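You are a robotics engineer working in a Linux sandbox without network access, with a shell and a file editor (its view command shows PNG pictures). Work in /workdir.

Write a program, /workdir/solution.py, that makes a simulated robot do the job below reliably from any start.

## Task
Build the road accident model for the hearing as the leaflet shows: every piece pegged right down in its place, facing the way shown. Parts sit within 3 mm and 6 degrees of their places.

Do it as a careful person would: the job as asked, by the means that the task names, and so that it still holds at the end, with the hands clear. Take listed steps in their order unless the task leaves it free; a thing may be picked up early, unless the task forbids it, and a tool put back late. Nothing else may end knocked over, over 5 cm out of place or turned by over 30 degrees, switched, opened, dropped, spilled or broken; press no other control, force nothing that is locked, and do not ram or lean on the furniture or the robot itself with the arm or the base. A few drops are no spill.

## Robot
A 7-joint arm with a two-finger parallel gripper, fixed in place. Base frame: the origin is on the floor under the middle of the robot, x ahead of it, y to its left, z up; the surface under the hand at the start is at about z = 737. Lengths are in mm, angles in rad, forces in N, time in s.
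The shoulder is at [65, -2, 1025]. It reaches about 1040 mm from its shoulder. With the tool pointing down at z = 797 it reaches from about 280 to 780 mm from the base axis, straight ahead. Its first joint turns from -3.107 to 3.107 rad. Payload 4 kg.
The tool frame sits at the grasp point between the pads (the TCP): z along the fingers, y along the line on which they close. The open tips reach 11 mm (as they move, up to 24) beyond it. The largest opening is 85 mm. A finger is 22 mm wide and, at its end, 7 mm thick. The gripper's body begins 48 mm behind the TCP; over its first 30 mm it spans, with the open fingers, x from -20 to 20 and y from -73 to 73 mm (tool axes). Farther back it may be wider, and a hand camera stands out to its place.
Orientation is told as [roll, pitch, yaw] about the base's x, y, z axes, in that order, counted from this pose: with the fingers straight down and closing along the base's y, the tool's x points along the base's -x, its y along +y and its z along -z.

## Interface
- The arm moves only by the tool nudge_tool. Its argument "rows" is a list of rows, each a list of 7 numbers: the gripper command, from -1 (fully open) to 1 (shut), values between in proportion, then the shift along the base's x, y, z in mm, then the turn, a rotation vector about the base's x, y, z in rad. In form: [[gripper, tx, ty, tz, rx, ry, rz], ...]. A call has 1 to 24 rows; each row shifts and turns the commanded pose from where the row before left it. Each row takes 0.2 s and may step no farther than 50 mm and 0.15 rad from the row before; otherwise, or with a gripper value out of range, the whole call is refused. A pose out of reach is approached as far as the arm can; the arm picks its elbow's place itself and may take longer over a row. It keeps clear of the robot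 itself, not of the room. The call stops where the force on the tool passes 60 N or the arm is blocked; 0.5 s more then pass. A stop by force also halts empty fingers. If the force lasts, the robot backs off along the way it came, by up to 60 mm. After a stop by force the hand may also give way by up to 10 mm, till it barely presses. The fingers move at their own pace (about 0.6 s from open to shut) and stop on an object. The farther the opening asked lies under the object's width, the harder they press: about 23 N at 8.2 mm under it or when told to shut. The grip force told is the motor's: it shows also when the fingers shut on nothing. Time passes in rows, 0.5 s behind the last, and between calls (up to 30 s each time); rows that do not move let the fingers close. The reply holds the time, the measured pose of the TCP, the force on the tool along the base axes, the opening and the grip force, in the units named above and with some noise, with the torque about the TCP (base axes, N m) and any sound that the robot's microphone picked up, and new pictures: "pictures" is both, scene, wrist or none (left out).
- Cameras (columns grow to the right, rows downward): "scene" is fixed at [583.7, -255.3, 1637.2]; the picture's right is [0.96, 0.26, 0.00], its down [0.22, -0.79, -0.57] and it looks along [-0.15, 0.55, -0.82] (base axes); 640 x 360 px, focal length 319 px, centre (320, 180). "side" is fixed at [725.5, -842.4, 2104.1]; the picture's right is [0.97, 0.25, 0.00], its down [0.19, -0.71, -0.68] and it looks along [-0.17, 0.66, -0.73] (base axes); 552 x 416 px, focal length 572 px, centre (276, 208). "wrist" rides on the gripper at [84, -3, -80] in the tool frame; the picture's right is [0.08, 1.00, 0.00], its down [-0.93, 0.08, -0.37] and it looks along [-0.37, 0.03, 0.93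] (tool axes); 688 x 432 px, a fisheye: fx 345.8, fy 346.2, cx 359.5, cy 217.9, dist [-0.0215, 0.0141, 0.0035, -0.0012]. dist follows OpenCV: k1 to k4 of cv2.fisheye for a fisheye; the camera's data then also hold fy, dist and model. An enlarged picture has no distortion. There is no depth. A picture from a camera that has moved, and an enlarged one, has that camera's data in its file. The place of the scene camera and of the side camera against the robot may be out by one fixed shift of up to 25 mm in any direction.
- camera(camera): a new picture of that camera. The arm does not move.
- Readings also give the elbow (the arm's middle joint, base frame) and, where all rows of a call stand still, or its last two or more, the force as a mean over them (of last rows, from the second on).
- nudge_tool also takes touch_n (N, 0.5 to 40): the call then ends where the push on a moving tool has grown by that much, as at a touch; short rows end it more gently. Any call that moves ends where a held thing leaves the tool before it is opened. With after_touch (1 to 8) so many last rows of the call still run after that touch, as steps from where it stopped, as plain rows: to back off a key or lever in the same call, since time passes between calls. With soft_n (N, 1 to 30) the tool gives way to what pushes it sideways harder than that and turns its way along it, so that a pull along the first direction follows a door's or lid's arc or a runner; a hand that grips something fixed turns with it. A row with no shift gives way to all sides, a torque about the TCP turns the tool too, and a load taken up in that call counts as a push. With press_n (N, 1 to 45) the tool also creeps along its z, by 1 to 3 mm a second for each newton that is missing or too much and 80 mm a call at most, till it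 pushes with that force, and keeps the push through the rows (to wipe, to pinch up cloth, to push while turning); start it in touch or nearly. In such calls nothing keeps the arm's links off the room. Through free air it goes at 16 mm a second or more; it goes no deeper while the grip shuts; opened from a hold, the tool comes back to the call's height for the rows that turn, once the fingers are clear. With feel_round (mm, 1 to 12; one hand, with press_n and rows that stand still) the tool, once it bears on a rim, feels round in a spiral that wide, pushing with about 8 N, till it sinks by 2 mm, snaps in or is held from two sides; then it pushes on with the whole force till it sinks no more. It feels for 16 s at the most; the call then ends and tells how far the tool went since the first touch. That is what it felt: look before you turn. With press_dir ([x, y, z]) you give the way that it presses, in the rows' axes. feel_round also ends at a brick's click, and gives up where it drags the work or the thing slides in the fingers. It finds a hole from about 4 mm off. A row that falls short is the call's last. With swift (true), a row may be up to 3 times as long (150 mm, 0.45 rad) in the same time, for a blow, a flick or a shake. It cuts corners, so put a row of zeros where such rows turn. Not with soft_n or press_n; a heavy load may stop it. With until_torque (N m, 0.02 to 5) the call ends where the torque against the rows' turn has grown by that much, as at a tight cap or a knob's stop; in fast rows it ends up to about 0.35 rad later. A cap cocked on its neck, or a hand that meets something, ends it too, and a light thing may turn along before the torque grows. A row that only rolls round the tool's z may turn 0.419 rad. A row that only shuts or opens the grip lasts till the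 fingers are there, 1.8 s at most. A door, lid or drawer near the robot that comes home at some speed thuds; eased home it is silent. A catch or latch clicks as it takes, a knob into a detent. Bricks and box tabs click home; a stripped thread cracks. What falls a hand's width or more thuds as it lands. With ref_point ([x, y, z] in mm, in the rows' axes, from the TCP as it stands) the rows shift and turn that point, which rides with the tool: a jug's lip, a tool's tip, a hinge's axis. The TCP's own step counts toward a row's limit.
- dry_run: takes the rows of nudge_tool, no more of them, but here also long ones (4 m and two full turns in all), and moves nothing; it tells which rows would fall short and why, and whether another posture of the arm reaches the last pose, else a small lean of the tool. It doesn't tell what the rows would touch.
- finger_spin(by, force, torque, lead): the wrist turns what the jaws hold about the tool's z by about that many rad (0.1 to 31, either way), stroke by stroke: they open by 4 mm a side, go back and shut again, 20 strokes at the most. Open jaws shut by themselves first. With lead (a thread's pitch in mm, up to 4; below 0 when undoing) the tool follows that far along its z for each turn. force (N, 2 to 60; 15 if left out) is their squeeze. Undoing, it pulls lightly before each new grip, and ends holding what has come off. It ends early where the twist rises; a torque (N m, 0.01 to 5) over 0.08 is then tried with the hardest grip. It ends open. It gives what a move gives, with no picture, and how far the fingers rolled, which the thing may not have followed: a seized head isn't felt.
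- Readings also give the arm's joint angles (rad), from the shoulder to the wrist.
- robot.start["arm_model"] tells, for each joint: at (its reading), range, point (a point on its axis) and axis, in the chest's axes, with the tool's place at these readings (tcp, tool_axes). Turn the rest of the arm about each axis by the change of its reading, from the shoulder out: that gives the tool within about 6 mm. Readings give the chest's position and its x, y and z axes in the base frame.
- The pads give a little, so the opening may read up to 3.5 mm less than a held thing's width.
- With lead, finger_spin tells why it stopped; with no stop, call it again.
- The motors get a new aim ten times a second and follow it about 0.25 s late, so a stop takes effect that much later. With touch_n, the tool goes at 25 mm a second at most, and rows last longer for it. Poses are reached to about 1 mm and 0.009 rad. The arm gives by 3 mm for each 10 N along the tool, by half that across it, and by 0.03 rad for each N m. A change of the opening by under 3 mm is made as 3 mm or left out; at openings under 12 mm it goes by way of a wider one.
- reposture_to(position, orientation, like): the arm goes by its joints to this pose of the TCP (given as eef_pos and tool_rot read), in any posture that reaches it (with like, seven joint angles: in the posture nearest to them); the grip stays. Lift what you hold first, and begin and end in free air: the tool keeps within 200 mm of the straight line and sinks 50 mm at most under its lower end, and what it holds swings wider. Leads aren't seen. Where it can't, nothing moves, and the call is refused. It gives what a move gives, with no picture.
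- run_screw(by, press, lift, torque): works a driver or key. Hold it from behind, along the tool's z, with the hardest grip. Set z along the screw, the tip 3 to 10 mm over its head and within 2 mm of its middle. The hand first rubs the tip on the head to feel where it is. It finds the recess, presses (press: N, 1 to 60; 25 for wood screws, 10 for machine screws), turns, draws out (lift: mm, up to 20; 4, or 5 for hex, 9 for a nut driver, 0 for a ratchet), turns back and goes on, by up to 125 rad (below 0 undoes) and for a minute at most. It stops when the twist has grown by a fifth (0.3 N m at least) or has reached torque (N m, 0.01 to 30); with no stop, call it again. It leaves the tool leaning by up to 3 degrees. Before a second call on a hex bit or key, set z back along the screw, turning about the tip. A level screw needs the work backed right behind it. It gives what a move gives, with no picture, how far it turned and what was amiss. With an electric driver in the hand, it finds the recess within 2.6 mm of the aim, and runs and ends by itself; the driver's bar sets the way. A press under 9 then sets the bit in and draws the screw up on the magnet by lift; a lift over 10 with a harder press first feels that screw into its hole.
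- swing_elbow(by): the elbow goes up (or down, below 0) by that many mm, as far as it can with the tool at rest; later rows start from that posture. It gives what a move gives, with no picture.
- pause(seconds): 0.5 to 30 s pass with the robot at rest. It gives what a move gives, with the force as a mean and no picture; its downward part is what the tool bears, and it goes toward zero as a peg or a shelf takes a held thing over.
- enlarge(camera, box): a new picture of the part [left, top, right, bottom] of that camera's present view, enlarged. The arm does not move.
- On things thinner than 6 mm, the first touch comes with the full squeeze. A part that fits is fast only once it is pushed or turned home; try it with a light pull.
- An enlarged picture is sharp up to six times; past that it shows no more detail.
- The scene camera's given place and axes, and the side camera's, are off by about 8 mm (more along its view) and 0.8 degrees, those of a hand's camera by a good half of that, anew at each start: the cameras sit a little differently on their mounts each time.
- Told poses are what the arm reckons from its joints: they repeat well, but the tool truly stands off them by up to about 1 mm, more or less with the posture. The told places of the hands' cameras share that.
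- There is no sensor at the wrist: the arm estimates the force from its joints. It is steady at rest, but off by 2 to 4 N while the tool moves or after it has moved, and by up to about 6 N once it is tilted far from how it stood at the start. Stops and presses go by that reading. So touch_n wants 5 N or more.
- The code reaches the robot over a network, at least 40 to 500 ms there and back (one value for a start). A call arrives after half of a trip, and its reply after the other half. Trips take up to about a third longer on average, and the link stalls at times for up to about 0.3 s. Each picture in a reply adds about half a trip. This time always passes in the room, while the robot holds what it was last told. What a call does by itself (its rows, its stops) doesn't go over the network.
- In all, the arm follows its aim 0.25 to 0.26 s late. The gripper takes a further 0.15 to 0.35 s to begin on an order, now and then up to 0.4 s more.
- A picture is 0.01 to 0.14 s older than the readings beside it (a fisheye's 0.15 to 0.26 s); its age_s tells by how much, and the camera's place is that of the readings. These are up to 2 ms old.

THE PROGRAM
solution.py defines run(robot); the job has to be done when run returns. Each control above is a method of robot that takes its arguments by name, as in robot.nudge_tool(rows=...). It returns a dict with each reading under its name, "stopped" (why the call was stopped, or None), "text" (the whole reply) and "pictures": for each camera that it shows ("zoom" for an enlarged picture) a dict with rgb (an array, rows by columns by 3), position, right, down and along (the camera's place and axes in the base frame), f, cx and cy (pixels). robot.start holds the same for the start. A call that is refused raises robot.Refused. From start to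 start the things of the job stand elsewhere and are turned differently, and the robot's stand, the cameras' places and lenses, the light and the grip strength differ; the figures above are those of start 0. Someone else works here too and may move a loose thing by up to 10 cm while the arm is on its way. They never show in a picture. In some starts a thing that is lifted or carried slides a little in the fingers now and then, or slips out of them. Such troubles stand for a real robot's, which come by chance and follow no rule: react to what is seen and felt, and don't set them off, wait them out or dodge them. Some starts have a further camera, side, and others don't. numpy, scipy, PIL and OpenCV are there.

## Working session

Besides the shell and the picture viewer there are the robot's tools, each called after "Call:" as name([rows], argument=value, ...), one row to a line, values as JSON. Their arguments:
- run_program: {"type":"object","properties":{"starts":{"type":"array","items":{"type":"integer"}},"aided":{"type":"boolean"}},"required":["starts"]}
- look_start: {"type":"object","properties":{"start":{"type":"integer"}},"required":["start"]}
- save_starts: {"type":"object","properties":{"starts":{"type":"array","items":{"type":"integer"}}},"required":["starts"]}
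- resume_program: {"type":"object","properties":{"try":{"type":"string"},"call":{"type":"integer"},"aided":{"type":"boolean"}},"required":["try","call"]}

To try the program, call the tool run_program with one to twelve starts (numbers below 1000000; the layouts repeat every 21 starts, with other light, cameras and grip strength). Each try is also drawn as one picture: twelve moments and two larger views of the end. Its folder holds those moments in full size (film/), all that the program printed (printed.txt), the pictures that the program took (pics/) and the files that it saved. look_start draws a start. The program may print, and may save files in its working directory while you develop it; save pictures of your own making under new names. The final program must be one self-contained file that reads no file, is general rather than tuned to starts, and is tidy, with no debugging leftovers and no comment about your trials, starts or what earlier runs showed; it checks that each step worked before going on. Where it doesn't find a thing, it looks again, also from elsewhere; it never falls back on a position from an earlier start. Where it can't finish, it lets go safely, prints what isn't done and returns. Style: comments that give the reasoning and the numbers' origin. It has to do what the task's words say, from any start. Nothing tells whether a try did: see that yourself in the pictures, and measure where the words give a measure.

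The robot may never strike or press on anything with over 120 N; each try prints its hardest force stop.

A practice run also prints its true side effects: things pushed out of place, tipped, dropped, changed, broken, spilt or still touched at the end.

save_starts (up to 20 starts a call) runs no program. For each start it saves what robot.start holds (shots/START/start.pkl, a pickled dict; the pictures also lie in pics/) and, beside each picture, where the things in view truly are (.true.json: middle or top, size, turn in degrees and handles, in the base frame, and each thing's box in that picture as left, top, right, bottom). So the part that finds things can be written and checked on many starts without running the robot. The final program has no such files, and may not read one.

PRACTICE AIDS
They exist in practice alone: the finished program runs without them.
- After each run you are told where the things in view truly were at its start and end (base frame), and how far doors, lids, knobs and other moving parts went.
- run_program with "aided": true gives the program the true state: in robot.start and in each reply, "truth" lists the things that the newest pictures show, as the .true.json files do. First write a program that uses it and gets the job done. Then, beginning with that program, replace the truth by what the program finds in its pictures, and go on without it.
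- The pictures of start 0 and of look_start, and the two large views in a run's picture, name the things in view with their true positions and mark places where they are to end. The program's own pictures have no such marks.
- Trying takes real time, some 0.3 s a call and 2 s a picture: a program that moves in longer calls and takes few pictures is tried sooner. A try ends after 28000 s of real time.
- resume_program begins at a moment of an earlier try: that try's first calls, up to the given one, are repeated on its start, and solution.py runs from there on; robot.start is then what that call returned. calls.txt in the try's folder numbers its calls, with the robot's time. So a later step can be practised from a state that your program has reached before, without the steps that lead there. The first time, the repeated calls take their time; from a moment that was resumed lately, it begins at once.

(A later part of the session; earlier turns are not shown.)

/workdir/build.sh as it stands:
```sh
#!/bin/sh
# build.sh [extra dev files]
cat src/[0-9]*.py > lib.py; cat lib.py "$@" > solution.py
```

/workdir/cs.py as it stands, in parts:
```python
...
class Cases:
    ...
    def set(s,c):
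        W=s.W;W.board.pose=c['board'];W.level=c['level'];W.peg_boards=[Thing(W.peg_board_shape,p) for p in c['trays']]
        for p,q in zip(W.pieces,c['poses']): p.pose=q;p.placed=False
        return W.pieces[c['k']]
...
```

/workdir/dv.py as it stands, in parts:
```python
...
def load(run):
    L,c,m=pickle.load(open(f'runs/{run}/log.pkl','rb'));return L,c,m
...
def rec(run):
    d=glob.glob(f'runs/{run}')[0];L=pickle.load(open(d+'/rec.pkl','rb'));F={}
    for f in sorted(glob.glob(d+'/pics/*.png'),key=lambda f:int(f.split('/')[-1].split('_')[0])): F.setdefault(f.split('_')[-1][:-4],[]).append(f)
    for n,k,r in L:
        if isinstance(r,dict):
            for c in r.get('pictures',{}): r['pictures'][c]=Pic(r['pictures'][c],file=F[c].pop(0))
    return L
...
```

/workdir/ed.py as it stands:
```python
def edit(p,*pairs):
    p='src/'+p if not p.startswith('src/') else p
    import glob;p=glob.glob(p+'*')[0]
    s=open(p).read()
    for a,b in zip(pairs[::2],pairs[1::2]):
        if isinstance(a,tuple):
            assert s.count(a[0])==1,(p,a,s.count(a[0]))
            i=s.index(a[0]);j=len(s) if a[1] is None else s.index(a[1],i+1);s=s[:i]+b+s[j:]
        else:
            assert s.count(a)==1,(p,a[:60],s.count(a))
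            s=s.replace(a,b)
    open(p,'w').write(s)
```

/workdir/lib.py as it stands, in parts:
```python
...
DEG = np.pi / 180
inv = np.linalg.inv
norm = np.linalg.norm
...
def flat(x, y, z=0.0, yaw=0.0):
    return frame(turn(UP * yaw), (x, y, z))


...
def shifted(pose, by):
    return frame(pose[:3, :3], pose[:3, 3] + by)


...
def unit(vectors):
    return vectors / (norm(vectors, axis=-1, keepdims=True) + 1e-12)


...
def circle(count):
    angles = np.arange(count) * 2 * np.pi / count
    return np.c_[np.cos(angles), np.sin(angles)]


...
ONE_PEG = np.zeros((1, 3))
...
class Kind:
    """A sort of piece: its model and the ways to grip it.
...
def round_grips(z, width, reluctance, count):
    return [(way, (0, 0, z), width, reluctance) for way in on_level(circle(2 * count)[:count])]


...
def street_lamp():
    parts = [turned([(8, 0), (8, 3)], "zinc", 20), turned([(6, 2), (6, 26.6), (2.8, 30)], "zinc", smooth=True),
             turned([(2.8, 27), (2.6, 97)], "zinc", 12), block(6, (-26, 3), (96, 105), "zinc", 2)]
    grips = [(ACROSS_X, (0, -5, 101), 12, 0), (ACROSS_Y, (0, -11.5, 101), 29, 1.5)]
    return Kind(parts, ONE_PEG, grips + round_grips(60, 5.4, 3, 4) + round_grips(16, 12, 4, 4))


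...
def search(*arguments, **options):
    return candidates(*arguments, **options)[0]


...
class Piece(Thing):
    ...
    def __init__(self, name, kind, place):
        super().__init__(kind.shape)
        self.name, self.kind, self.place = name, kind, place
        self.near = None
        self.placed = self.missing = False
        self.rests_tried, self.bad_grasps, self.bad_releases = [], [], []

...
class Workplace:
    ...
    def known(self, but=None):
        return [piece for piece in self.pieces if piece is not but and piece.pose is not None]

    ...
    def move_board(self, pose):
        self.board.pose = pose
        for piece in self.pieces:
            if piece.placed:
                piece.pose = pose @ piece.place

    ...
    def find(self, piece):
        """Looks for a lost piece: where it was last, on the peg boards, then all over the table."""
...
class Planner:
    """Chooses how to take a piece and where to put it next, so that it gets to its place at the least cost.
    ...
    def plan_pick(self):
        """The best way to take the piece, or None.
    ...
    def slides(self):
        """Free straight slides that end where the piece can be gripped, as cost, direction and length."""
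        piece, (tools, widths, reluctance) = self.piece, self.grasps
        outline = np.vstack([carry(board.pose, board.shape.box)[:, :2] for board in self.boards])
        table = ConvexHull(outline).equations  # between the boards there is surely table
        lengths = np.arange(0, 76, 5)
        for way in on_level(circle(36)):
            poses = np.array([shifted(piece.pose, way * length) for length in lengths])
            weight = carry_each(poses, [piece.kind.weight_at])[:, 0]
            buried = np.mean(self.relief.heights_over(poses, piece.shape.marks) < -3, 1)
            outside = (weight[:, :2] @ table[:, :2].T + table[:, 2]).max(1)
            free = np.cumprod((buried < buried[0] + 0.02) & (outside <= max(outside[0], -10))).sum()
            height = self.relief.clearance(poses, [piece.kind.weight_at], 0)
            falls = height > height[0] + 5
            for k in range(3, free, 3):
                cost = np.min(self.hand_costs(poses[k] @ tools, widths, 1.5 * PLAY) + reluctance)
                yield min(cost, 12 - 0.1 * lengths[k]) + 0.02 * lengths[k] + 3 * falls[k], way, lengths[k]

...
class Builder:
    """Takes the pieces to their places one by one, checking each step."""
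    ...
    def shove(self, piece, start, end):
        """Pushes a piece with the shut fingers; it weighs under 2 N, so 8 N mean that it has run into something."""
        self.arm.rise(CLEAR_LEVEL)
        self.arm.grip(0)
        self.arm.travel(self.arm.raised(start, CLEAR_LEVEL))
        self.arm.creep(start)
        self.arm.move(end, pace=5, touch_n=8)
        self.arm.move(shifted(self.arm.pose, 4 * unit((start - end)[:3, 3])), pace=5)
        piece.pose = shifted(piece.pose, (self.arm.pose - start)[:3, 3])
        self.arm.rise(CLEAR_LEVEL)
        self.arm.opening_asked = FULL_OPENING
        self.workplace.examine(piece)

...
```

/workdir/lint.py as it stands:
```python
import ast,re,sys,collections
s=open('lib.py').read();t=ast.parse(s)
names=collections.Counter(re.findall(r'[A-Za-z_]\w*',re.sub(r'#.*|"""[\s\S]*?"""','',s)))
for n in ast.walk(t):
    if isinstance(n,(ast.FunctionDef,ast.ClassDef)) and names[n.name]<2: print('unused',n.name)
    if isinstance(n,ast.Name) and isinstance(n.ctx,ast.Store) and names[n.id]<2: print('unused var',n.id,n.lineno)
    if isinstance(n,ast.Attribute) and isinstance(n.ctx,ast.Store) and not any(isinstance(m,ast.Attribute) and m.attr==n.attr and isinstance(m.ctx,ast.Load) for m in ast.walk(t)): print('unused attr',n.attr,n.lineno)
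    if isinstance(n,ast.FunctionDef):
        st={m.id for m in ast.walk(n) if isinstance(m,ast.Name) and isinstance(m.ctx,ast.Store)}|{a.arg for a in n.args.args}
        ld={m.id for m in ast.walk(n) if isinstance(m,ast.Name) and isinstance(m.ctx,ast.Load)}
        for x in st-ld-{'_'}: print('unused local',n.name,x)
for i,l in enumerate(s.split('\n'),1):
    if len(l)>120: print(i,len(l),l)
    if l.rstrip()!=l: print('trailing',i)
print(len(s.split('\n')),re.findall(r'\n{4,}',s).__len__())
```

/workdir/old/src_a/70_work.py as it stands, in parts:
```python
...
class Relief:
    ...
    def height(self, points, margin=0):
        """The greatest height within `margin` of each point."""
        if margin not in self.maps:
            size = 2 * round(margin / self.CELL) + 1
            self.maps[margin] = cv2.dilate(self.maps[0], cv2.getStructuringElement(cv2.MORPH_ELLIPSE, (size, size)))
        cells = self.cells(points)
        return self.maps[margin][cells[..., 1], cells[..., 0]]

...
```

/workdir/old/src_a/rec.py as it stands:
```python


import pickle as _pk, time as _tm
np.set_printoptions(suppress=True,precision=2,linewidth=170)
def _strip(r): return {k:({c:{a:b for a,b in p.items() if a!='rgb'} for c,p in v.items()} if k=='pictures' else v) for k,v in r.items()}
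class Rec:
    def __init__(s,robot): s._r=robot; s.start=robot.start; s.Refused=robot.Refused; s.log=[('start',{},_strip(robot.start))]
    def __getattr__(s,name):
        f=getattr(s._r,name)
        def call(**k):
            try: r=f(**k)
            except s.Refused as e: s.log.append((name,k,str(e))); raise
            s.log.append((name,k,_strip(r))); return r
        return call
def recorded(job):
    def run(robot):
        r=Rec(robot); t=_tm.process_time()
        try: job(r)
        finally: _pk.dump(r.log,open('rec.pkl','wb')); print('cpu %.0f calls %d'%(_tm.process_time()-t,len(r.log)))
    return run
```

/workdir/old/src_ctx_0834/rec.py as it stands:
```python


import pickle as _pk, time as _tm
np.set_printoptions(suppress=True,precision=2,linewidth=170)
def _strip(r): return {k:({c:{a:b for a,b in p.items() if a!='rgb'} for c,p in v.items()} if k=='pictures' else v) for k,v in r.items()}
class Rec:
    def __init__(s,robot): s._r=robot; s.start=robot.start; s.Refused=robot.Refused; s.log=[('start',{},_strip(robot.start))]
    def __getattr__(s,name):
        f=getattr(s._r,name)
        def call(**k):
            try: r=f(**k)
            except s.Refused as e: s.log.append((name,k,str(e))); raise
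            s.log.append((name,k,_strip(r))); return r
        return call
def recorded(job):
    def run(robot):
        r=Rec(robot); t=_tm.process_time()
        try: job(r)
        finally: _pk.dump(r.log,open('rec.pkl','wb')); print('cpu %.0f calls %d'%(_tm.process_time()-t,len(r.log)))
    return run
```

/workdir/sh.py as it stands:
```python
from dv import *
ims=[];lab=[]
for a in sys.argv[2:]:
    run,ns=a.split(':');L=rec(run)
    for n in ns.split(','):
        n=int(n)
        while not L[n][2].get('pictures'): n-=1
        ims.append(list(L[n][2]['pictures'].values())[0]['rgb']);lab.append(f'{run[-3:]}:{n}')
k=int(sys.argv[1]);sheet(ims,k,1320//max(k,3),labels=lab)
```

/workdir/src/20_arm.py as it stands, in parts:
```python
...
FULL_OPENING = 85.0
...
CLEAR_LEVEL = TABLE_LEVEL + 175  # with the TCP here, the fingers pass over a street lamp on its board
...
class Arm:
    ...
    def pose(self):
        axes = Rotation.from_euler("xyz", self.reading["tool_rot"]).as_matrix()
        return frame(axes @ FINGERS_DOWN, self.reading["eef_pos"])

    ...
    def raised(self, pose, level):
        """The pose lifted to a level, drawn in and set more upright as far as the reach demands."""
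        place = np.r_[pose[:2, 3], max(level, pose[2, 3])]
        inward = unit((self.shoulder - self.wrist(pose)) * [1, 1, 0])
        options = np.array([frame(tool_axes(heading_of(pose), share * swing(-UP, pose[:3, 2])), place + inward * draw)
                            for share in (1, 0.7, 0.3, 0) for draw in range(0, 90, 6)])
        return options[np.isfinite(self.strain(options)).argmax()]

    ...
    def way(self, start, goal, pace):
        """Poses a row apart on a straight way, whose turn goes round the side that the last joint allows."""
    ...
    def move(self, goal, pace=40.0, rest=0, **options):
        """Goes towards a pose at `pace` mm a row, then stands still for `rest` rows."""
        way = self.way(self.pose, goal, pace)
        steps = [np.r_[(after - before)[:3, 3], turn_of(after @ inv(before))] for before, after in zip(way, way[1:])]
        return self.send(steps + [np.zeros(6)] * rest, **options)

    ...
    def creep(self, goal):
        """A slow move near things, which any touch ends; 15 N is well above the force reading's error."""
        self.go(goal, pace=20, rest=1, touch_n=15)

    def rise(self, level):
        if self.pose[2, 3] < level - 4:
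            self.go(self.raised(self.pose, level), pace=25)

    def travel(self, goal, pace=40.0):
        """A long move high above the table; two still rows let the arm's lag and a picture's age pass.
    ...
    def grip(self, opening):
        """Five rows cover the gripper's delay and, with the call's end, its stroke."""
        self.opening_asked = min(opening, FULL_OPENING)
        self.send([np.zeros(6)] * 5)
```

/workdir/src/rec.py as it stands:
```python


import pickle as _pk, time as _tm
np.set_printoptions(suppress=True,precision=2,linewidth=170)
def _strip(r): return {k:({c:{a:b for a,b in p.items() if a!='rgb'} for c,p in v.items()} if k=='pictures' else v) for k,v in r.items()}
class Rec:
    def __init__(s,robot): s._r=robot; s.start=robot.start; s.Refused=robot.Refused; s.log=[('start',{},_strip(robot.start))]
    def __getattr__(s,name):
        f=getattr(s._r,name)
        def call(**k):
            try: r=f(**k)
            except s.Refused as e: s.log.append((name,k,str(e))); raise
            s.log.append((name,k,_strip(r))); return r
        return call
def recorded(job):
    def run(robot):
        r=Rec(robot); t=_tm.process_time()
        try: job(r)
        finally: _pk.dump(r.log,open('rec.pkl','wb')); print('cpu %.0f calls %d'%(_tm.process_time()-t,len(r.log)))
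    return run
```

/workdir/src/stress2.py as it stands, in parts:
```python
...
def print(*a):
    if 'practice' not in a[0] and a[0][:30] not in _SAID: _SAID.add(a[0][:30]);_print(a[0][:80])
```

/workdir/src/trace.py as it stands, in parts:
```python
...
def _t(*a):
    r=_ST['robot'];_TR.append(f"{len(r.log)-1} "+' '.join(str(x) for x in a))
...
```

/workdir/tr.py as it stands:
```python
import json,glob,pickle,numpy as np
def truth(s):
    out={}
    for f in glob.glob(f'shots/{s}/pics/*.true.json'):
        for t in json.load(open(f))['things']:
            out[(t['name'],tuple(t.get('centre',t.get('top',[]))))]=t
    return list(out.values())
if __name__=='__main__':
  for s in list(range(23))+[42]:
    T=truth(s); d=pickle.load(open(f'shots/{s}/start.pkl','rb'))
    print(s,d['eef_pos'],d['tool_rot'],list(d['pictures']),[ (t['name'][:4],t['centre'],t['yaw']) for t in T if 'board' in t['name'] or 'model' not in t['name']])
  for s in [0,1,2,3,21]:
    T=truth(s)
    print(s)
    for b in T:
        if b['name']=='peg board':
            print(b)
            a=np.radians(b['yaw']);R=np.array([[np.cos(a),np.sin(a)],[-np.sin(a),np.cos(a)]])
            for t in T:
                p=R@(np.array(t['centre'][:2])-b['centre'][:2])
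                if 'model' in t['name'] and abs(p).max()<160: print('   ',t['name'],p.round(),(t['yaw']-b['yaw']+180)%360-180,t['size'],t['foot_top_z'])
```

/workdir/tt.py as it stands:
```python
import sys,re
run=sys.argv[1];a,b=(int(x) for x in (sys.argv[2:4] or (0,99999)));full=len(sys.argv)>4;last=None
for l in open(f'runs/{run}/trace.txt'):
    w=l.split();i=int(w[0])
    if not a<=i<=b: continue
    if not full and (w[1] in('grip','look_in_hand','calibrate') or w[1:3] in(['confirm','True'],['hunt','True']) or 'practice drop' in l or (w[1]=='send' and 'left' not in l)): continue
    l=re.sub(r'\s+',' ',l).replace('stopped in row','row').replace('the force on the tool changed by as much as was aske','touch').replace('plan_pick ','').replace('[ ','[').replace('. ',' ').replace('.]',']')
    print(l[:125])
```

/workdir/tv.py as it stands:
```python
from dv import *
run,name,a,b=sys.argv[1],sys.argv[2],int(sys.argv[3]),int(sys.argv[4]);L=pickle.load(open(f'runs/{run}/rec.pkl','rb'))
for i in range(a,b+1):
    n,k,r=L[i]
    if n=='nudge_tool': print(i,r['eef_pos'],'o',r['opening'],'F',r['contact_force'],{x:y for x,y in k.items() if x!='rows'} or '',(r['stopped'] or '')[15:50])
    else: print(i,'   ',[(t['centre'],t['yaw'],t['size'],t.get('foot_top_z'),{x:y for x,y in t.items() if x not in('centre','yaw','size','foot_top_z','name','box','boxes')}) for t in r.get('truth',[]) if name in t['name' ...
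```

```bash
cd /workdir && rm -f m.png; python sh.py 3 023_start119:573,599,676,712,718,721; python tv.py 023_start119 lamp 575 590 | cut -c1-140; python tv.py 023_start119 tree 708 716 | cut -c1-140
```

```text
575 [376.7, 367.3, 913.2] o 0.0 F [-0.5, -0.4, -0.9]  
576 [329.0, 389.0, 913.5] o 0.0 F [-0.5, -0.3, -0.5]  
577 [308.6, 397.3, 913.7] o 0.0 F [-0.1, -0.8, -0.2]  
578 [309.3, 399.1, 782.5] o 0.0 F [0.0, 2.4, -1.5] {'touch_n': 15} 
579 [332.7, 400.9, 783.5] o 0.0 F [1.0, -0.5, -0.7] {'touch_n': 8} 
580 [327.8, 400.0, 783.0] o 0.0 F [0.9, -0.6, -1.2]  
581 [327.9, 400.4, 913.1] o 0.0 F [-1.2, -0.9, -0.7]  
582 [367.3, 395.8, 913.0] o 84.8 F [-0.7, 0.3, 0.4]  
583     [([373.0, 391.0, 763.0], -148.0, [16.0, 34.0, 115.0], [754.0, 772.0], {'tilt': 91})]
584 [407.5, 406.5, 912.9] o 84.8 F [0.2, 0.7, -0.7]  
585     [([373.0, 391.0, 763.0], -148.0, [16.0, 34.0, 115.0], [754.0, 772.0], {'tilt': 91})]
586 [394.4, 366.7, 912.9] o 84.8 F [1.0, -0.5, -2.9]  
587     [([373.0, 391.0, 763.0], -148.0, [16.0, 34.0, 115.0], [754.0, 772.0], {'tilt': 91})]
588 [394.4, 366.7, 912.9] o 0.0 F [1.1, -0.6, -2.7]  
589 [317.6, 399.1, 912.7] o 0.0 F [1.2, 0.3, 1.8]  
590 [317.7, 399.0, 912.7] o 0.0 F [1.2, 0.2, 1.9]  
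708 [243.6, 702.1, 821.3] o 39.6 F [-0.3, -0.2, -0.9]  
709 [244.5, 702.0, 835.4] o 39.6 F [0.7, 0.9, -0.3]  
710 [243.8, 702.1, 849.8] o 39.6 F [0.2, 0.6, -1.1]  
711 [243.7, 702.2, 878.7] o 39.6 F [-0.2, -1.0, -3.0]  
712 [341.6, 395.1, 879.5] o 39.6 F [0.6, -0.4, -0.9]  
713 [386.3, 254.1, 879.4] o 39.6 F [1.1, 1.4, -0.8]  
714 [386.6, 254.5, 879.6] o 80.3 F [1.2, 0.5, -0.1]  
715 [386.5, 250.2, 920.1] o 80.3 F [1.6, -1.7, -1.5]  
716 [386.8, 250.2, 919.6] o 80.3 F [2.0, -1.9, -1.7]  
```

View /workdir/m.png

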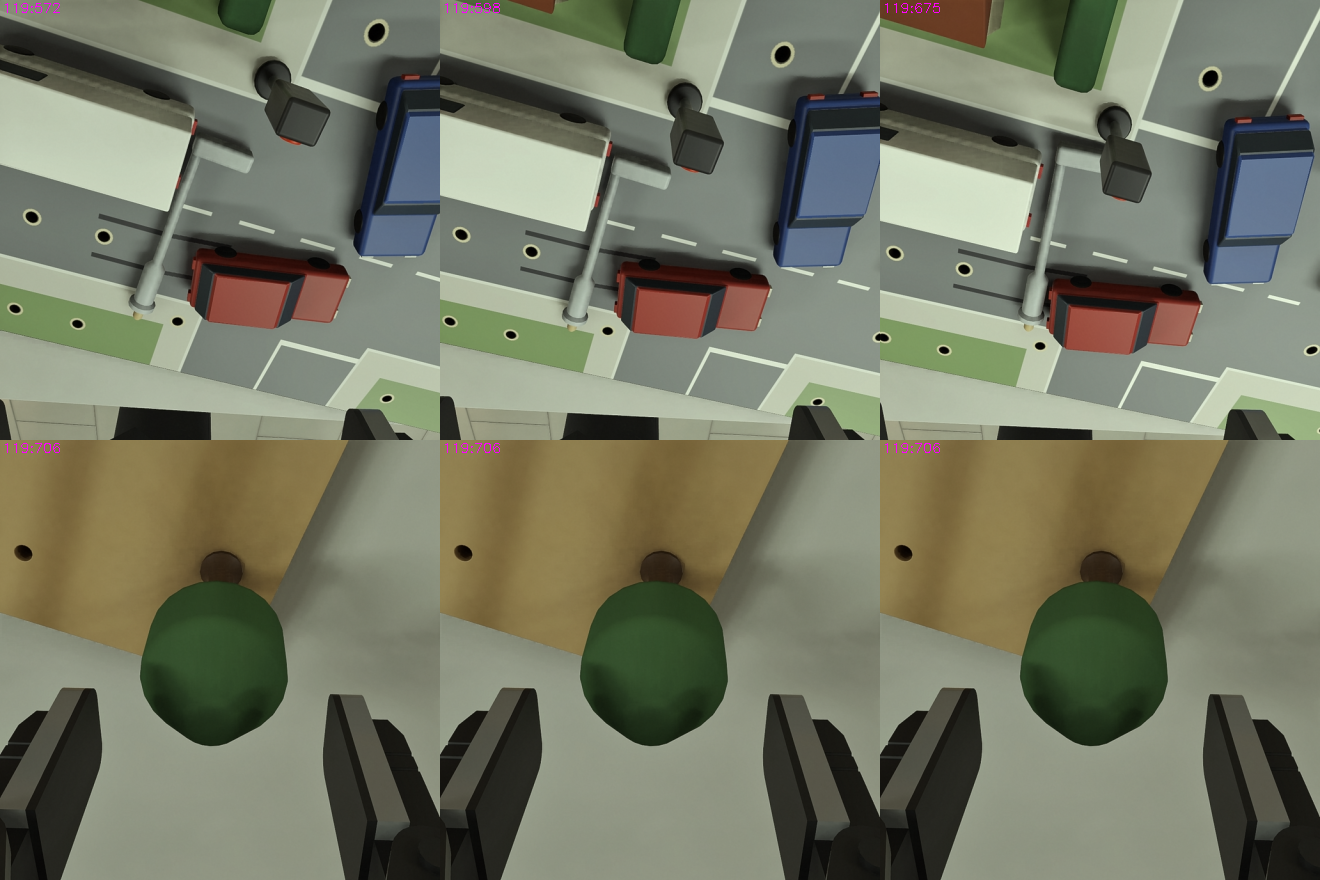

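```bash
cd /workdir && python tv.py 023_start118 shop 230 242 | cut -c1-150; python tt.py 023_start118 490 530 f| cut -c1-130;python tt.py 023_start119 330 350 f| cut -c1-130; python tt.py 023_start116 740 760 f| cut -c1-130; cat t10.py
```

```text
230     [([822.0, 104.0, 772.0], -55.0, [76.0, 51.0, 62.0], [741.0, 803.0], {'tilt': 0})]
231 [812.8, 116.1, 804.8] o 62.9 F [-0.3, 0.1, 0.3] {'touch_n': 15} 
232 [813.0, 116.1, 805.6] o 51.1 F [0.8, 3.7, -0.4]  
233 [813.0, 116.0, 818.8] o 51.1 F [-1.3, -0.8, -2.4]  
234 [812.9, 116.1, 833.4] o 51.1 F [-0.2, -1.8, -0.8]  
235 [801.3, 111.6, 914.3] o 51.1 F [0.1, 0.7, -1.6]  
236 [768.3, 202.5, 914.7] o 51.1 F [-0.1, 0.3, -1.6]  
237 [768.5, 202.8, 915.0] o 85.1 F [-1.2, 0.2, -1.9]  
238 [758.1, 215.2, 952.7] o 85.1 F [-0.1, -1.4, -1.2]  
239 [757.7, 215.6, 952.1] o 85.1 F [-0.9, 0.0, -2.5]  
240 [757.7, 215.6, 952.2] o 0.0 F [-0.9, 0.0, -2.5]  
241 [757.7, 215.6, 952.2] o 62.9 F [-0.9, 0.0, -2.6]  
242 [746.8, 227.5, 989.6] o 62.9 F [-0.4, 0.2, -2.1]  
491 confirm True 0.94 [690 123 752] yaw -54 u 
493 grip 11.8 F[0 0.2 2 ] 
496 DROP street lamp 
499 !! peg_in practice drop 
500 grip 0.0 F[0.9 -0.2 0.5] 
515 examine street lamp 0.84 [631 146 744] yaw -29 up [-0.62 0.72 0.31] t551 
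515 hunt True at [657 142 867] 
515 == street lamp w5.4/17 lean 36>36 skew 0 to [-54 -92] 
518 confirm True 0.83 [631 146 744] yaw -29 u 
521 confirm True 0.84 [631 145 744] yaw -29 u 
523 grip 5.2 F[1.9 0.4 3.4] 
337 look_in_hand 0.88/0.70 slid [-0.5 0.2 1 ] -0.3 at [279.8 -149.5 26.9][-0.3 0.1 -0.2] 
339 look_in_hand 0.87/0.66 slid [-0 0 -0] 0.0 at [280 -147.8 14.9][0.2 -0.1 0.3] 
341 send row 6: touch z819.3 o74.0 ['touch_n'] 
343 look_in_hand 0.71/0.63 slid [13.3 0.2 -21 ] 28.7 at [278.9 -126.1 10.7][28.5 -0.2 0 ] 
343 press_home MISSED 
348 !! press_home the arm fell short of its goal 
348 !! peg_in the arm fell short of its goal 
349 grip 74.0 F[-1.2 1.2 -2.4] 
350 send row 2: touch z811.1 o74.0 ['touch_n'] 
745 examine bus shelter 0.74 [267 486 778] yaw -90 up [-0.01 1 0.01] t613 
745 == bus shelter w66/78 lean 65>24 skew 0 to [135 -46] 
747 confirm True 0.76 [267 486 778] yaw -90 u 
750 confirm True 0.55 [266 486 778] yaw -90 u 
752 grip 65.9 F[0.2 3.1 0.4] 
759 !! peg_in the arm fell short of its goal 
760 grip 65.9 F[-0.2 2.8 -0.1] 
from t6 import *
def scenario(n):
    dice=np.random.default_rng(n);s=n%21;B,W=world(s)
    while True:
        k=dice.integers(13);p=W.pieces[k]
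        if p.pose is not None: break
    for q in W.pieces[:k]: q.pose=W.board.pose@q.place
    a,b=p.pose,W.board.pose@p.place;t=np.clip(dice.uniform(-.3,1.3),0,1);r=dice.integers(len(p.kind.rests));rest=p.kind.rests[r]
    gap=lambda P: min(min(q.shape.gap(carry(inv(q.pose)@P,p.shape.marks[::2])).min(),p.shape.gap(carry(inv(P)@q.pose,q.shape.marks[::2])).min()) for q in W.known(p))
    sg=22
    while True:
        xy=(a+(b-a)*t)[:2,3]+dice.normal(0,sg,2);yaw=yaw_of(a)+wrap(yaw_of(b)-yaw_of(a))*t+dice.normal(0,.35 if len(p.kind.pegs)==2 else 3);sg+=.3
        P=settle(W,p,flat(*xy,0,yaw)@rest)
        if gap(P)>0.3: break
    p.pose=P;return B,W,p,dice,f'{n} {p.name} {rest[2,:3].round(1)} {carry(inv(W.board.pose),p.middle).round()} gap {gap(P):.0f}: '
def g(n):
    B,W,p,dice,d=scenario(n);t0=time.time();return d+solve(W,p,dice)+f' t{time.time()-t0:.0f}'
if __name__=='__main__': par(g,eval(sys.argv[1]))
def show(ns):
    ims=[]
    for n in ns:
        B,W,p,dice,d=scenario(n);print(d+solve(W,p,dice));R=Relief(p.middle,W.level-18,[W.board,*W.peg_boards,*W.known(p)]);O=Relief(p.middle,0,[p])
        im=np.repeat(((R.maps[0]-W.level+30)*2)[...,None],3,2);im[O.maps[0]>0]=(255,0,0);ims.append(im[330:470,330:470][::-1])
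    sheet(ims,4,280,labels=ns)
```

```bash
cd /workdir && python tt.py 023_start119 315 336 f| cut -c1-130; python tv.py 023_start119 house 326 350 | cut -c1-170; python - <<'E'
import pickle
L=pickle.load(open('/workdir/runs/023_start119/rec.pkl','rb'))
print(L[342][2]['text'][-330:]);print(L[342][2]['tool_rot'],L[341][2]['tool_rot']);print(L[348][2]['text'][-420:])
L=pickle.load(open('/workdir/runs/023_start116/rec.pkl','rb'))
for i in (755,756,757,759): print(L[i][2]['eef_pos'],L[i][2]['tool_rot'],L[i][2]['joint angles'],[l for l in L[i][2]['text'].split('\n') if 'reach' in l])
E
```

```text
316 send row 9: touch z793.5 o76.4 ['touch_n'] 
317 look_in_hand 0.83/0.68 slid [0 0 0] 0.0 at [0.1 0.3 -0.7][0.1 0.1 0.3] 
320 confirm True 0.86 [-0.1 0.4 -1.2][-0.2 -0.1 0.5] 
320 == house w74.0/86 lean 24>24 skew 0 to [135 -46] 
324 confirm True 0.94 [822 277 754] yaw 137 u 
327 confirm True 0.97 [822 277 755] yaw 137 u 
329 grip 74.0 F[0.9 -1 -2 ] 
326 [809.0, 264.1, 844.3] o 85.2 F [1.0, -2.2, -2.1] {'touch_n': 15} 
327     [([822.0, 277.0, 784.0], 138.0, [74.0, 50.0, 76.0], [746.0, 822.0], {'tilt': 0})]
328 [821.6, 276.5, 808.4] o 85.2 F [0.8, -0.1, -0.8] {'touch_n': 15} 
329 [821.5, 276.8, 808.5] o 74.0 F [0.9, -1.0, -2.0]  
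330 [821.2, 275.9, 822.9] o 74.0 F [0.6, -1.6, -2.3]  
331 [821.0, 276.9, 836.7] o 74.0 F [-0.3, -1.1, -2.1]  
332 [821.2, 277.2, 887.0] o 74.0 F [-0.2, -0.8, -3.4]  
333 [515.9, 226.9, 886.9] o 74.0 F [0.3, 0.5, -1.1]  
334 [478.6, 220.7, 886.4] o 74.0 F [-0.1, 0.4, -1.8]  
335     [([478.0, 220.0, 861.0], -55.0, [74.0, 50.0, 76.0], [823.0, 900.0], {'tilt': 0})]
336 [479.0, 217.0, 836.7] o 74.0 F [0.0, 0.6, -2.1] {'touch_n': 15} 
337     [([478.0, 217.0, 812.0], -55.0, [74.0, 50.0, 76.0], [773.0, 850.0], {'tilt': 0})]
338 [480.2, 218.4, 824.7] o 74.0 F [-0.3, -0.1, -1.4] {'touch_n': 15} 
339     [([480.0, 218.0, 799.0], -54.0, [74.0, 50.0, 76.0], [761.0, 838.0], {'tilt': 1})]
340 [480.1, 218.4, 824.3] o 74.0 F [0.0, -0.3, -1.5]  
341 [480.4, 218.1, 819.3] o 74.0 F [-1.8, -1.2, -0.6] {'touch_n': 8} 6: the force on the tool changed by
342 [480.2, 220.0, 806.8] o 74.0 F [-1.8, -1.3, 5.0] {'press_n': 12, 'feel_round': 3, 'press_dir': [0, 0, -1]} 
343     [([486.0, 223.0, 791.0], -55.0, [74.0, 50.0, 76.0], [746.0, 837.0], {'tilt': 29})]
344 [479.5, 221.5, 816.9] o 74.0 F [-2.7, 0.5, -1.1]  
345 [481.3, 219.1, 821.0] o 74.0 F [-2.5, 0.2, -2.9]  
346 [480.8, 219.6, 827.2] o 74.0 F [-1.3, 1.2, -2.5] {'touch_n': 15} 
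347 [480.5, 219.7, 827.1] o 74.0 F [-1.1, 1.2, -2.6] {'touch_n': 15} 
348 [480.5, 219.7, 827.0] o 74.0 F [-1.1, 1.2, -2.5] {'touch_n': 15} 
349 [480.5, 219.7, 827.0] o 74.0 F [-1.2, 1.2, -2.4]  
350 [480.7, 219.5, 811.1] o 74.0 F [-1.3, -0.6, -0.9] {'touch_n': 7} 2: the force on the tool changed by
ce: 24.1
joint angles: [0.78, 0.995, 0.56, 1.253, -0.361, 1.421, 0.393]
elbow: [317.0, 244.9, 1251.1]
joints allow a turn about the tool's z of: [4.014, -3.665]
the tool went since the first touch: [-0.3, 1.8, -12.3]
chest position: [0.0, -0.2, 1025.0]
chest axes: [[1.0, 0.0, 0.0001], [0.0, 1.0, 0.0001], [-0.0001, -0.0001, 1.0]]
[0.002, -0.416, -2.532] [-0.002, -0.412, -2.532]
ening: 74.0
finger_force: 24.6
joint angles: [0.553, 1.283, 0.122, 0.632, -0.016, 2.046, 0.145]
elbow: [406.1, 206.9, 1142.9]
out of reach, approached as far as the arm can: row 1 (row 1: joint 6 at its end (1 is at the shoulder); short by 1.0 mm and 0.087 rad)
joints allow a turn about the tool's z of: [3.316, -2.967]
chest position: [0.1, -0.1, 1025.0]
chest axes: [[1.0, 0.0, 0.0], [0.0, 1.0, 0.0], [0.0, 0.0, 1.0]]
[208.4, 485.8, 956.9] [0.0, 1.133, -3.141] [1.824, 0.78, -0.016, 1.639, 1.096, 1.417, -2.442] []
[321.0, 402.9, 956.4] [-0.717, 0.583, 2.225] [1.679, 0.469, 0.225, 2.023, 1.143, 0.871, -3.053] ["out of reach, approached as far as the arm can: row 8 (row 8: the arm would meet the robot's body; short by 19.0 mm and 0.105 rad)"]
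[320.9, 402.9, 956.2] [-0.717, 0.585, 2.225] [1.679, 0.471, 0.223, 2.023, 1.143, 0.873, -3.053] []
[320.9, 402.9, 956.3] [-0.718, 0.583, 2.225] [1.679, 0.471, 0.223, 2.023, 1.143, 0.873, -3.053] ["out of reach, approached as far as the arm can: row 1 (row 1: the arm would meet the robot's body; short by 20.0 mm and 0.105 rad)"]
```

```bash
cd /workdir && cat > t28.py <<'E'
import pickle,glob,sys,numpy as np,re
tot=0
for d in sorted(glob.glob('runs/01[56]*/rec.pkl')+glob.glob('runs/0[2-9]*/rec.pkl')):
    L=pickle.load(open(d,'rb'));T=open(d[:-7]+'trace.txt').read().split('\n')
    for i,(n,k,r) in enumerate(L):
        if k.get('touch_n')==8 and k['rows'][0][3]<-1: tot+=1
        if k.get('feel_round'):
            plan=[l for l in T if '==' in l and int(l.split()[0])<i][-1];nx=[l for l in T if l and int(l.split()[0])==i+1]
            w=re.search(r'first touch: (.*)',r['text'])
            print(d[5:-8],i,plan[plan.index('==')+3:][:62],'dz',round(L[i-1][2]['eef_pos'][2]-L[i-2][2]['eef_pos'][2],1),w and w[1],re.sub(r'\s+',' ',nx[0][nx[0].find('slid'):nx[0].find(' at')]) if nx else '','MISS' if any('MISS' in l for l in nx) else '')
print(tot)
E
python t28.py
```

```text
015_start107 286 house w74.0/86 lean 63>24 skew 0 to [135. -46.]  dz -5.4 [-2.0, -1.3, -10.0] slid [-0.1 -0.1 -0.3] 0.1 
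015_start107 508 tree w40.0/52 lean 31>66 skew 0 to [ 108. -114.]  dz -5.5 [-2.6, -1.0, -10.2] slid [-0. -0. -0.] 0.0 
015_start108 466 tree w40.0/52 lean 0>0 skew 0 to [ 108. -114.]  dz -7.7 [-1.6, -0.6, -0.9] slid [ 0.1 0.2 -1.8] -0.1 
015_start109 47 blue car w34/46 lean 0>0 skew 0 to [24. 36.]  dz -7.5 [-1.5, -2.3, -0.3] slid [-0. 0. 0.] -0.0 
015_start109 321 shop w76/88 lean 33>6 skew 0 to [146. 105.]  dz -10.2 [-0.8, -0.1, -0.3] slid [ 0. -0.1 5. ] 0.1 
016_start200 202 traffic light w14.0/26 lean 0>0 skew 0 to [-52.  55.]  dz -6.3 [-0.9, -1.5, -2.2] slid [-1.7 -0.2 -0.3] -0.1 
016_start201 138 blue car w34/46 lean 25>12 skew 10 to [24. 36.]  dz -3.8 [-0.3, 0.3, -11.2] slid [-0.8 0.1 -0.2] 0.0 
016_start201 162 red car w34/46 lean 0>0 skew 0 to [-15. -44.]  dz -5.6 [-0.5, 2.1, -10.3] slid [-0. -0.2 -0.4] 0.1 
016_start201 185 yellow car w34/46 lean 0>0 skew 0 to [135.  12.]  dz -1.4 [-0.8, -0.7, -12.3] slid [-0.2 -0.2 1.3] 0.1 
016_start201 208 van w38/50 lean 0>0 skew 0 to [-130.   16.]  dz -9.3 [-0.7, 0.0, -1.3] slid [-1.5 -0.3 1.7] 0.1 
016_start201 391 tree w40.0/52 lean 18>18 skew 0 to [ 108. -114.]  dz -7.0 [-1.3, 1.0, -10.8] slid [-0.7 -0.6 -0.7] -0.1 
016_start202 280 bus shelter w28/40 lean 0>0 skew 0 to [-135. -114.]  dz -5.5 [-0.5, -2.2, -11.2] slid [ 0.5 -0.3 -2.2] 0.2 
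016_start202 304 tree w40.0/52 lean 6>6 skew 0 to [ 108. -114.]  dz -7.0 [-0.1, -0.4, -8.5] slid [ 0. -0. 0.] -0.0 
016_start203 182 house w49.6/62 lean 36>36 skew 4 to [-145.  102.]  dz -6.2 [-4.3, 0.4, -9.0] slid [0. 0. 0.] -0.0 
016_start203 275 bus shelter w66/78 lean 12>12 skew 0 to [-135. -114.]  dz -7.5 [-1.0, -1.4, -0.6] slid [ 0.5 -0.2 -0.8] 0.1 
016_start204 181 house w49.6/62 lean 31>30 skew 7 to [-145.  102.]  dz -12.2 [1.7, 3.0, -0.6] slid [-1.3 0.1 0.1] 0.0 
016_start204 232 traffic light w14.0/26 lean 0>0 skew 0 to [-52.  55.]  dz -7.2 [-4.6, -1.4, -10.1] slid [ 0. -0. 0.] -0.0 
016_start205 92 yellow car w34/46 lean 0>0 skew 0 to [135.  12.]  dz -6.4 [0.0, -0.5, -11.0] slid [ 0.7 0. -1.2] 0.0 
016_start205 138 hedge w16/28 lean 0>0 skew 0 to [-76. 100.]  dz -11.3 [0.4, 0.9, -0.4] slid [-0.1 -0. 2.9] -0.0 
016_start205 184 house w49.6/62 lean 30>30 skew 0 to [-145.  102.]  dz -5.9 [-0.9, 2.7, -10.3] slid [ 0. -0. 0.] 0.0 
016_start205 231 traffic light w14.0/26 lean 0>0 skew 0 to [83. 55.]  dz -9.6 [-0.8, 0.1, -1.2] slid [-1.6 -0.1 -0. ] -0.0 
016_start206 250 street lamp w12.0/24 lean 0>0 skew 0 to [-54. -92.]  dz -8.8 [-2.8, -3.2, -10.5] slid [ 0.6 -0.9 -1.8] 0.0 
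016_start206 367 tree w40.0/52 lean 12>12 skew 0 to [ 168. -114.]  dz -6.8 [2.9, 0.8, -10.4] slid [-1.3 0.4 2.7] -0.0 
016_start207 226 traffic light w14.0/26 lean 0>0 skew 0 to [83. 55.]  dz -6.4 [-4.6, -1.8, -10.0] slid [0. 0. 0.] 0.0 
016_start208 184 house w49.6/62 lean 37>36 skew 7 to [-145.  102.]  dz -7.4 [-0.6, 3.2, -3.2] slid [ 3. -0.1 -9.5] 0.1 MISS
016_start208 194 house w49.6/62 lean 37>36 skew 7 to [-145.  102.]  dz -4.5 [-0.4, -0.9, -3.7] slid [ 2.2 -0.1 -4.7] 0.1 MISS
016_start208 204 house w49.6/62 lean 37>36 skew 7 to [-145.  102.]  dz -6.1 [-3.4, 1.9, -12.8] slid [-0.3 -0. -4.9] -0.0 
016_start208 295 bus shelter w28/40 lean 18>18 skew 0 to [-135. -114.]  dz -5.4 [-2.3, 2.5, -2.6] slid [-2.9 -0.3 -1.9] -0.2 
016_start208 319 tree w40.0/52 lean 12>12 skew 0 to [ 108. -114.]  dz -6.4 [3.0, -2.5, -14.0] slid [-1.4 0. -4.2] -0.0 
016_start209 113 van w38/50 lean 0>0 skew 0 to [-130.   16.]  dz -12.5 [-1.9, -1.3, -0.7] slid [-0.3 -0.2 -1. ] 0.1 
016_start209 183 house w49.6/62 lean 30>30 skew 4 to [-145.  102.]  dz -4.5 [-2.5, -3.1, -9.1] slid [-1.5 -0.1 -0.3] -0.0 
020_start110 158 red car w34/46 lean 29>0 skew 4 to [-15. -44.]  dz -5.4 [-1.3, -2.1, -9.1] slid [-0. 0. 0.] 0.0 
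020_start110 214 yellow car w34/46 lean 28>0 skew 4 to [135.  12.]  dz -5.5 [-0.7, -1.4, -10.0] slid [ 0. -0. 0.] -0.0 
021_start112 81 blue car w34/46 lean 28>0 skew 4 to [24. 36.]  dz -5.4 [-0.5, -1.1, -11.1] slid [-0.2 0.3 -1.6] 0.0 
021_start113 105 blue car w31/43 lean 33>0 skew 0 to [24. 36.]  dz -8.5 [-0.7, -0.8, 0.2] slid [-0. 0. 0.] -0.0 
021_start113 183 red car w34/46 lean 28>0 skew 4 to [-15. -44.]  dz -5.8 [-0.3, 0.1, -10.5] slid [ 0.1 -0.2 -1. ] -0.1 
021_start113 358 van w38/50 lean 29>0 skew 0 to [-130.   16.]  dz -4.2 [-1.0, 1.0, -10.3] slid [ 0. -0. 0.] -0.0 
021_start114 268 red car w34/46 lean 26>6 skew 7 to [-15. -44.]  dz -7.0 [-0.8, -1.1, -11.1] slid [-0.4 0.2 -2.3] 0.1 
022_start320 116 van w38/50 lean 0>0 skew 0 to [-130.   16.]  dz -12.2 [-1.3, -1.0, -0.6] slid [ 0. -0. 0.] 0.0 
022_start320 350 tree w40.0/52 lean 18>18 skew 0 to [ 168. -114.]  dz -6.1 [-1.0, 0.1, -1.0] slid [ 0.5 0.3 -1.5] -0.0 
022_start323 116 van w38/50 lean 0>0 skew 0 to [-130.   16.]  dz -5.1 [-0.4, 1.1, -10.2] slid [ 0. -0. 0.] 0.0 
022_start327 72 red car w34/46 lean 0>0 skew 0 to [-15. -44.]  dz -6.1 [-0.5, 0.1, -0.7] slid [ 0.2 -0. -0.6] -0.1 
022_start335 331 tree w40.0/52 lean 12>12 skew 0 to [ 108. -114.]  dz -8.5 [-2.1, 0.2, -0.4] slid [-1.5 -0.7 0.5] -0.1 
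023_start117 322 van w35/47 lean 0>0 skew 0 to [-130.   16.]  dz -4.2 [0.4, 0.5, -11.0] slid [-0.1 -0.2 0.7] 0.1 
023_start118 72 red car w34/46 lean 0>0 skew 0 to [-15. -44.]  dz -6.7 [-2.0, 0.5, -10.6] slid [ 0.4 -0. -0.8] 0.0 
023_start118 536 street lamp w5.4/17 lean 36>36 skew 0 to [-54. -92.]  dz -5.5 [2.4, -1.6, -2.7] slid [-2.2 0.9 -1.8] -0.0 MISS
023_start119 213 van w38/50 lean 0>0 skew 0 to [-130.   16.]  dz -5.8 [-0.7, 1.2, -10.2] slid [ 0.2 -0. -0.8] 0.2 
023_start119 342 house w74.0/86 lean 24>24 skew 0 to [135. -46.]  dz -5.0 [-0.3, 1.8, -12.3] slid [ 13.3 0.2 -21. ] 28.7 MISS
023_start120 468 bus shelter w28/40 lean 46>42 skew 0 to [-135. -114.]  dz -4.9 [-0.3, -0.2, -10.0] slid [ 0.2 0.1 -2.4] -0.1 
023_start120 492 tree w40.0/52 lean 18>18 skew 0 to [ 108. -114.]  dz -9.2 [-1.8, 3.8, -10.4] slid [ 0.3 -0. -1.4] -0.0 
395
```

```bash
cd /workdir && python - <<'E'
from ed import edit
edit('55_','''    return Kind(parts, ONE_PEG, grips + round_grips(60, 5.4, 3, 4) + round_grips(16, 12, 4, 4))
''','''    grips += round_grips(60, 5.4, 3, 4) + round_grips(16, 12, 4, 4) + round_grips(1.5, 16, 7, 4)
    return Kind(parts, ONE_PEG, grips)
''')
edit('70_','self.rests_tried, self.bad_grasps, self.bad_releases = [], [], []','self.rests_tried, self.shoves_tried, self.bad_grasps, self.bad_releases = [], [], [], []')
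edit('80_','''            falls = height > height[0] + 5
''','''            # A fall off a board counts against a slide, and so does each earlier shove that way.
            faults = (height > height[0] + 5) + sum(way @ tried > np.cos(25 * DEG) for tried in piece.shoves_tried)
''','3 * falls[k]','3 * faults[k]')
edit('90_','''        self.arm.rise(CLEAR_LEVEL)
        self.arm.grip(0)
        self.arm.travel(self.arm.raised(start, CLEAR_LEVEL))
        self.arm.creep(start)
        self.arm.move(end, pace=5, touch_n=8)
        self.arm.move(shifted(self.arm.pose, 4 * unit((start - end)[:3, 3])), pace=5)
        piece.pose = shifted(piece.pose, (self.arm.pose - start)[:3, 3])
        self.arm.rise(CLEAR_LEVEL)
        self.arm.opening_asked = FULL_OPENING
''','''        arm, way = self.arm, unit((end - start)[:3, 3])
        piece.shoves_tried.append(way)
        arm.rise(CLEAR_LEVEL)
        arm.grip(0)
        arm.travel(arm.raised(start, CLEAR_LEVEL))
        arm.creep(start)
        arm.move(end, pace=5, touch_n=8)
        arm.move(shifted(arm.pose, -4 * way), pace=5)
        piece.pose = shifted(piece.pose, (arm.pose - start)[:3, 3])
        arm.rise(CLEAR_LEVEL)
        arm.opening_asked = FULL_OPENING
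''')
E
./build.sh; python lint.py; cat > t29.py <<'E'
from cs import *
S=Cases(sys.argv[1])
for c in S.C:
    pass
for i in map(int,sys.argv[2:]):
    c=[c for c in S.C if c['what']=='examine' and c['i']==i][-1];p=S.set(c);p.pose=c['out'];P=Planner(S.W,p);r=P.plan_pick()
    print(i,p.name,r and (r.width,r.opening,r.stop.pegged,r.hand[:3,2].round(2),inv(r.held)[:3,3].round()))
E
python t29.py 023_start119 574 600 652 677; time python t10.py 'range(200)' > mc.txt; grep -vc " OK\|home" mc.txt; head -3 mc.txt
```

```text
1921 0
574 street lamp (np.float64(16.0), np.float64(28.0), False, array([-0.02, -0.02, -1.  ]), array([-21.,   0.,  -6.]))
600 street lamp (np.float64(16.0), np.float64(28.0), False, array([-0.02, -0.01, -1.  ]), array([-21.,   0.,  -6.]))
652 street lamp (np.float64(16.0), np.float64(28.0), False, array([ 0.  , -0.04, -1.  ]), array([-21.,   0.,  -6.]))
677 street lamp None
200
0 tree [-0.1  0.8 -0.6] [-334.   80.   34.] gap 87: w40:15>25L0.0+w40:42>48 t8
1 house [-0.  -0.4  0.9] [-130.   97.   35.] gap 5: w74:7>18 t1
2 bus shelter [0. 1. 0.] [280.  36.  13.] gap 39: w66:1>2L0.0+w66:64>24 t2
real	4m42.227s
user	8m45.459s
sys	0m22.703s
```

```bash
cd /workdir && grep -i "fail\|stuck\|none\|cannot" mc.txt | cut -c1-200; grep "lamp.*w16" mc.txt | cut -c1-200; grep -c shove mc.txt; grep -n "def solve" -A32 t6.py
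```

```text
115 traffic light [-1.  0. -0.] [-120.   52.    7.] gap 8: FAIL t4
2
21:def solve(W,p,dice=None):
22-    out='';p.rests_tried=[]
23-    for i in range(8):
24-        if dice is not None and p.pose[2,2]<.99: p.pose=shifted(nudged(p.pose@frame(None,p.shape.middle),np.r_[0,0,0,dice.normal(0,.012,3)])@frame(None,-p.shape.middle),dice.normal(0,.5,3))
25-        P=Planner(W,p);k=P.plan_pick()
26-        if k is None:
27-            try: a,b=P.plan_shove()
28-            except Trouble as e: return out+'FAIL'
29-            d=(b-a)[:3,3];p.pose=settle(W,p,shifted(p.pose,d-7*unit(d)));out+=f'shove{norm(d)-7:.0f}+';continue
30-        hand,held,w,o,stop=k
31-        sk=norm(turn_of(inv(p.pose)@hand@held))/DEG
32-        out+=f'w{w:.0f}'+'t'*int(o-w<10)+f':{lean(hand):.0f}'+(f'/sk{sk:.0f}' if sk>1 else '')+(f'>{lean(stop.release@inv(held)):.0f}' if p.pose[2,2]<.99 or not stop.pegged else '')+('' if stop.pegged else f'L{stop.cost-3:.1f}');p.pose=stop.rest;p.rests_tried.append(stop.rest)
33-        if p.sits_at(W.board.pose@p.place): return out
34-        out+='+'
35-    return out+'LOOP'
36-def f(s):
37-    B,W=world(s);out=f'{s}:';t0=time.time()
38-    for p in W.pieces:
39-        if p.pose is None: out+=' ?';continue
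40-        r=solve(W,p);p.pose=W.board.pose@p.place
41-        if '+' in r or 'sk' in r or 't' in r or 'F' in r or p.name in('shop','house','bus shelter'): out+=f' {p.name[:3]} '+r
42-    return out+f' t{time.time()-t0:.0f}'
43-if __name__=='__main__': par(f,[int(a) for a in sys.argv[1:]] or range(21))
```

```bash
cd /workdir && cat > src/stress3.py <<'E'


# dev only: falsifies what is known, as if boards or pieces had been moved
_pk0=Builder.pick;_DONE=set()
def _pick(self,piece,plan):
    W=self.workplace;k=W.pieces.index(piece)
    dice=_ST.setdefault('dice',np.random.default_rng(int(abs(W.board.pose[0,3])*1000)))
    def jolt(at,most):
        d=dice.uniform(25,100)*circle(360)[dice.integers(360)];a=dice.uniform(-most,most);_t('JOLT',k,d.round(),round(a))
        return flat(*(at[:2]+d),0,a*DEG)@flat(*-at[:2])
    if k not in _DONE:
        _DONE.add(k)
        if k in (0,4,8): W.move_board(jolt(W.board.middle,28)@W.board.pose)
        if k in (1,6):
            b=min(W.peg_boards,key=lambda b:norm(b.middle-piece.middle));J=jolt(b.middle,28)
            for p in W.known():
                if not p.placed and min(W.peg_boards,key=lambda c:norm(c.middle-p.middle)) is b: p.pose=J@p.pose
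            b.pose=J@b.pose;plan=plan._replace(hand=J@plan.hand)
        if k in (2,7,11):
            J=jolt(piece.middle,28);piece.pose=J@piece.pose;plan=plan._replace(hand=J@plan.hand)
        if k in (0,4,8): plan=Planner(W,piece).plan_pick() or plan
    return _pk0(self,piece,plan)
Builder.pick=_pick
_print=print;_SAID=set()
def print(*a):
    if 'where it was' not in a[0]: _print(a[0][:80])
E
./build.sh src/rec.py src/trace.py src/stress3.py
```

```text
(no output)
```

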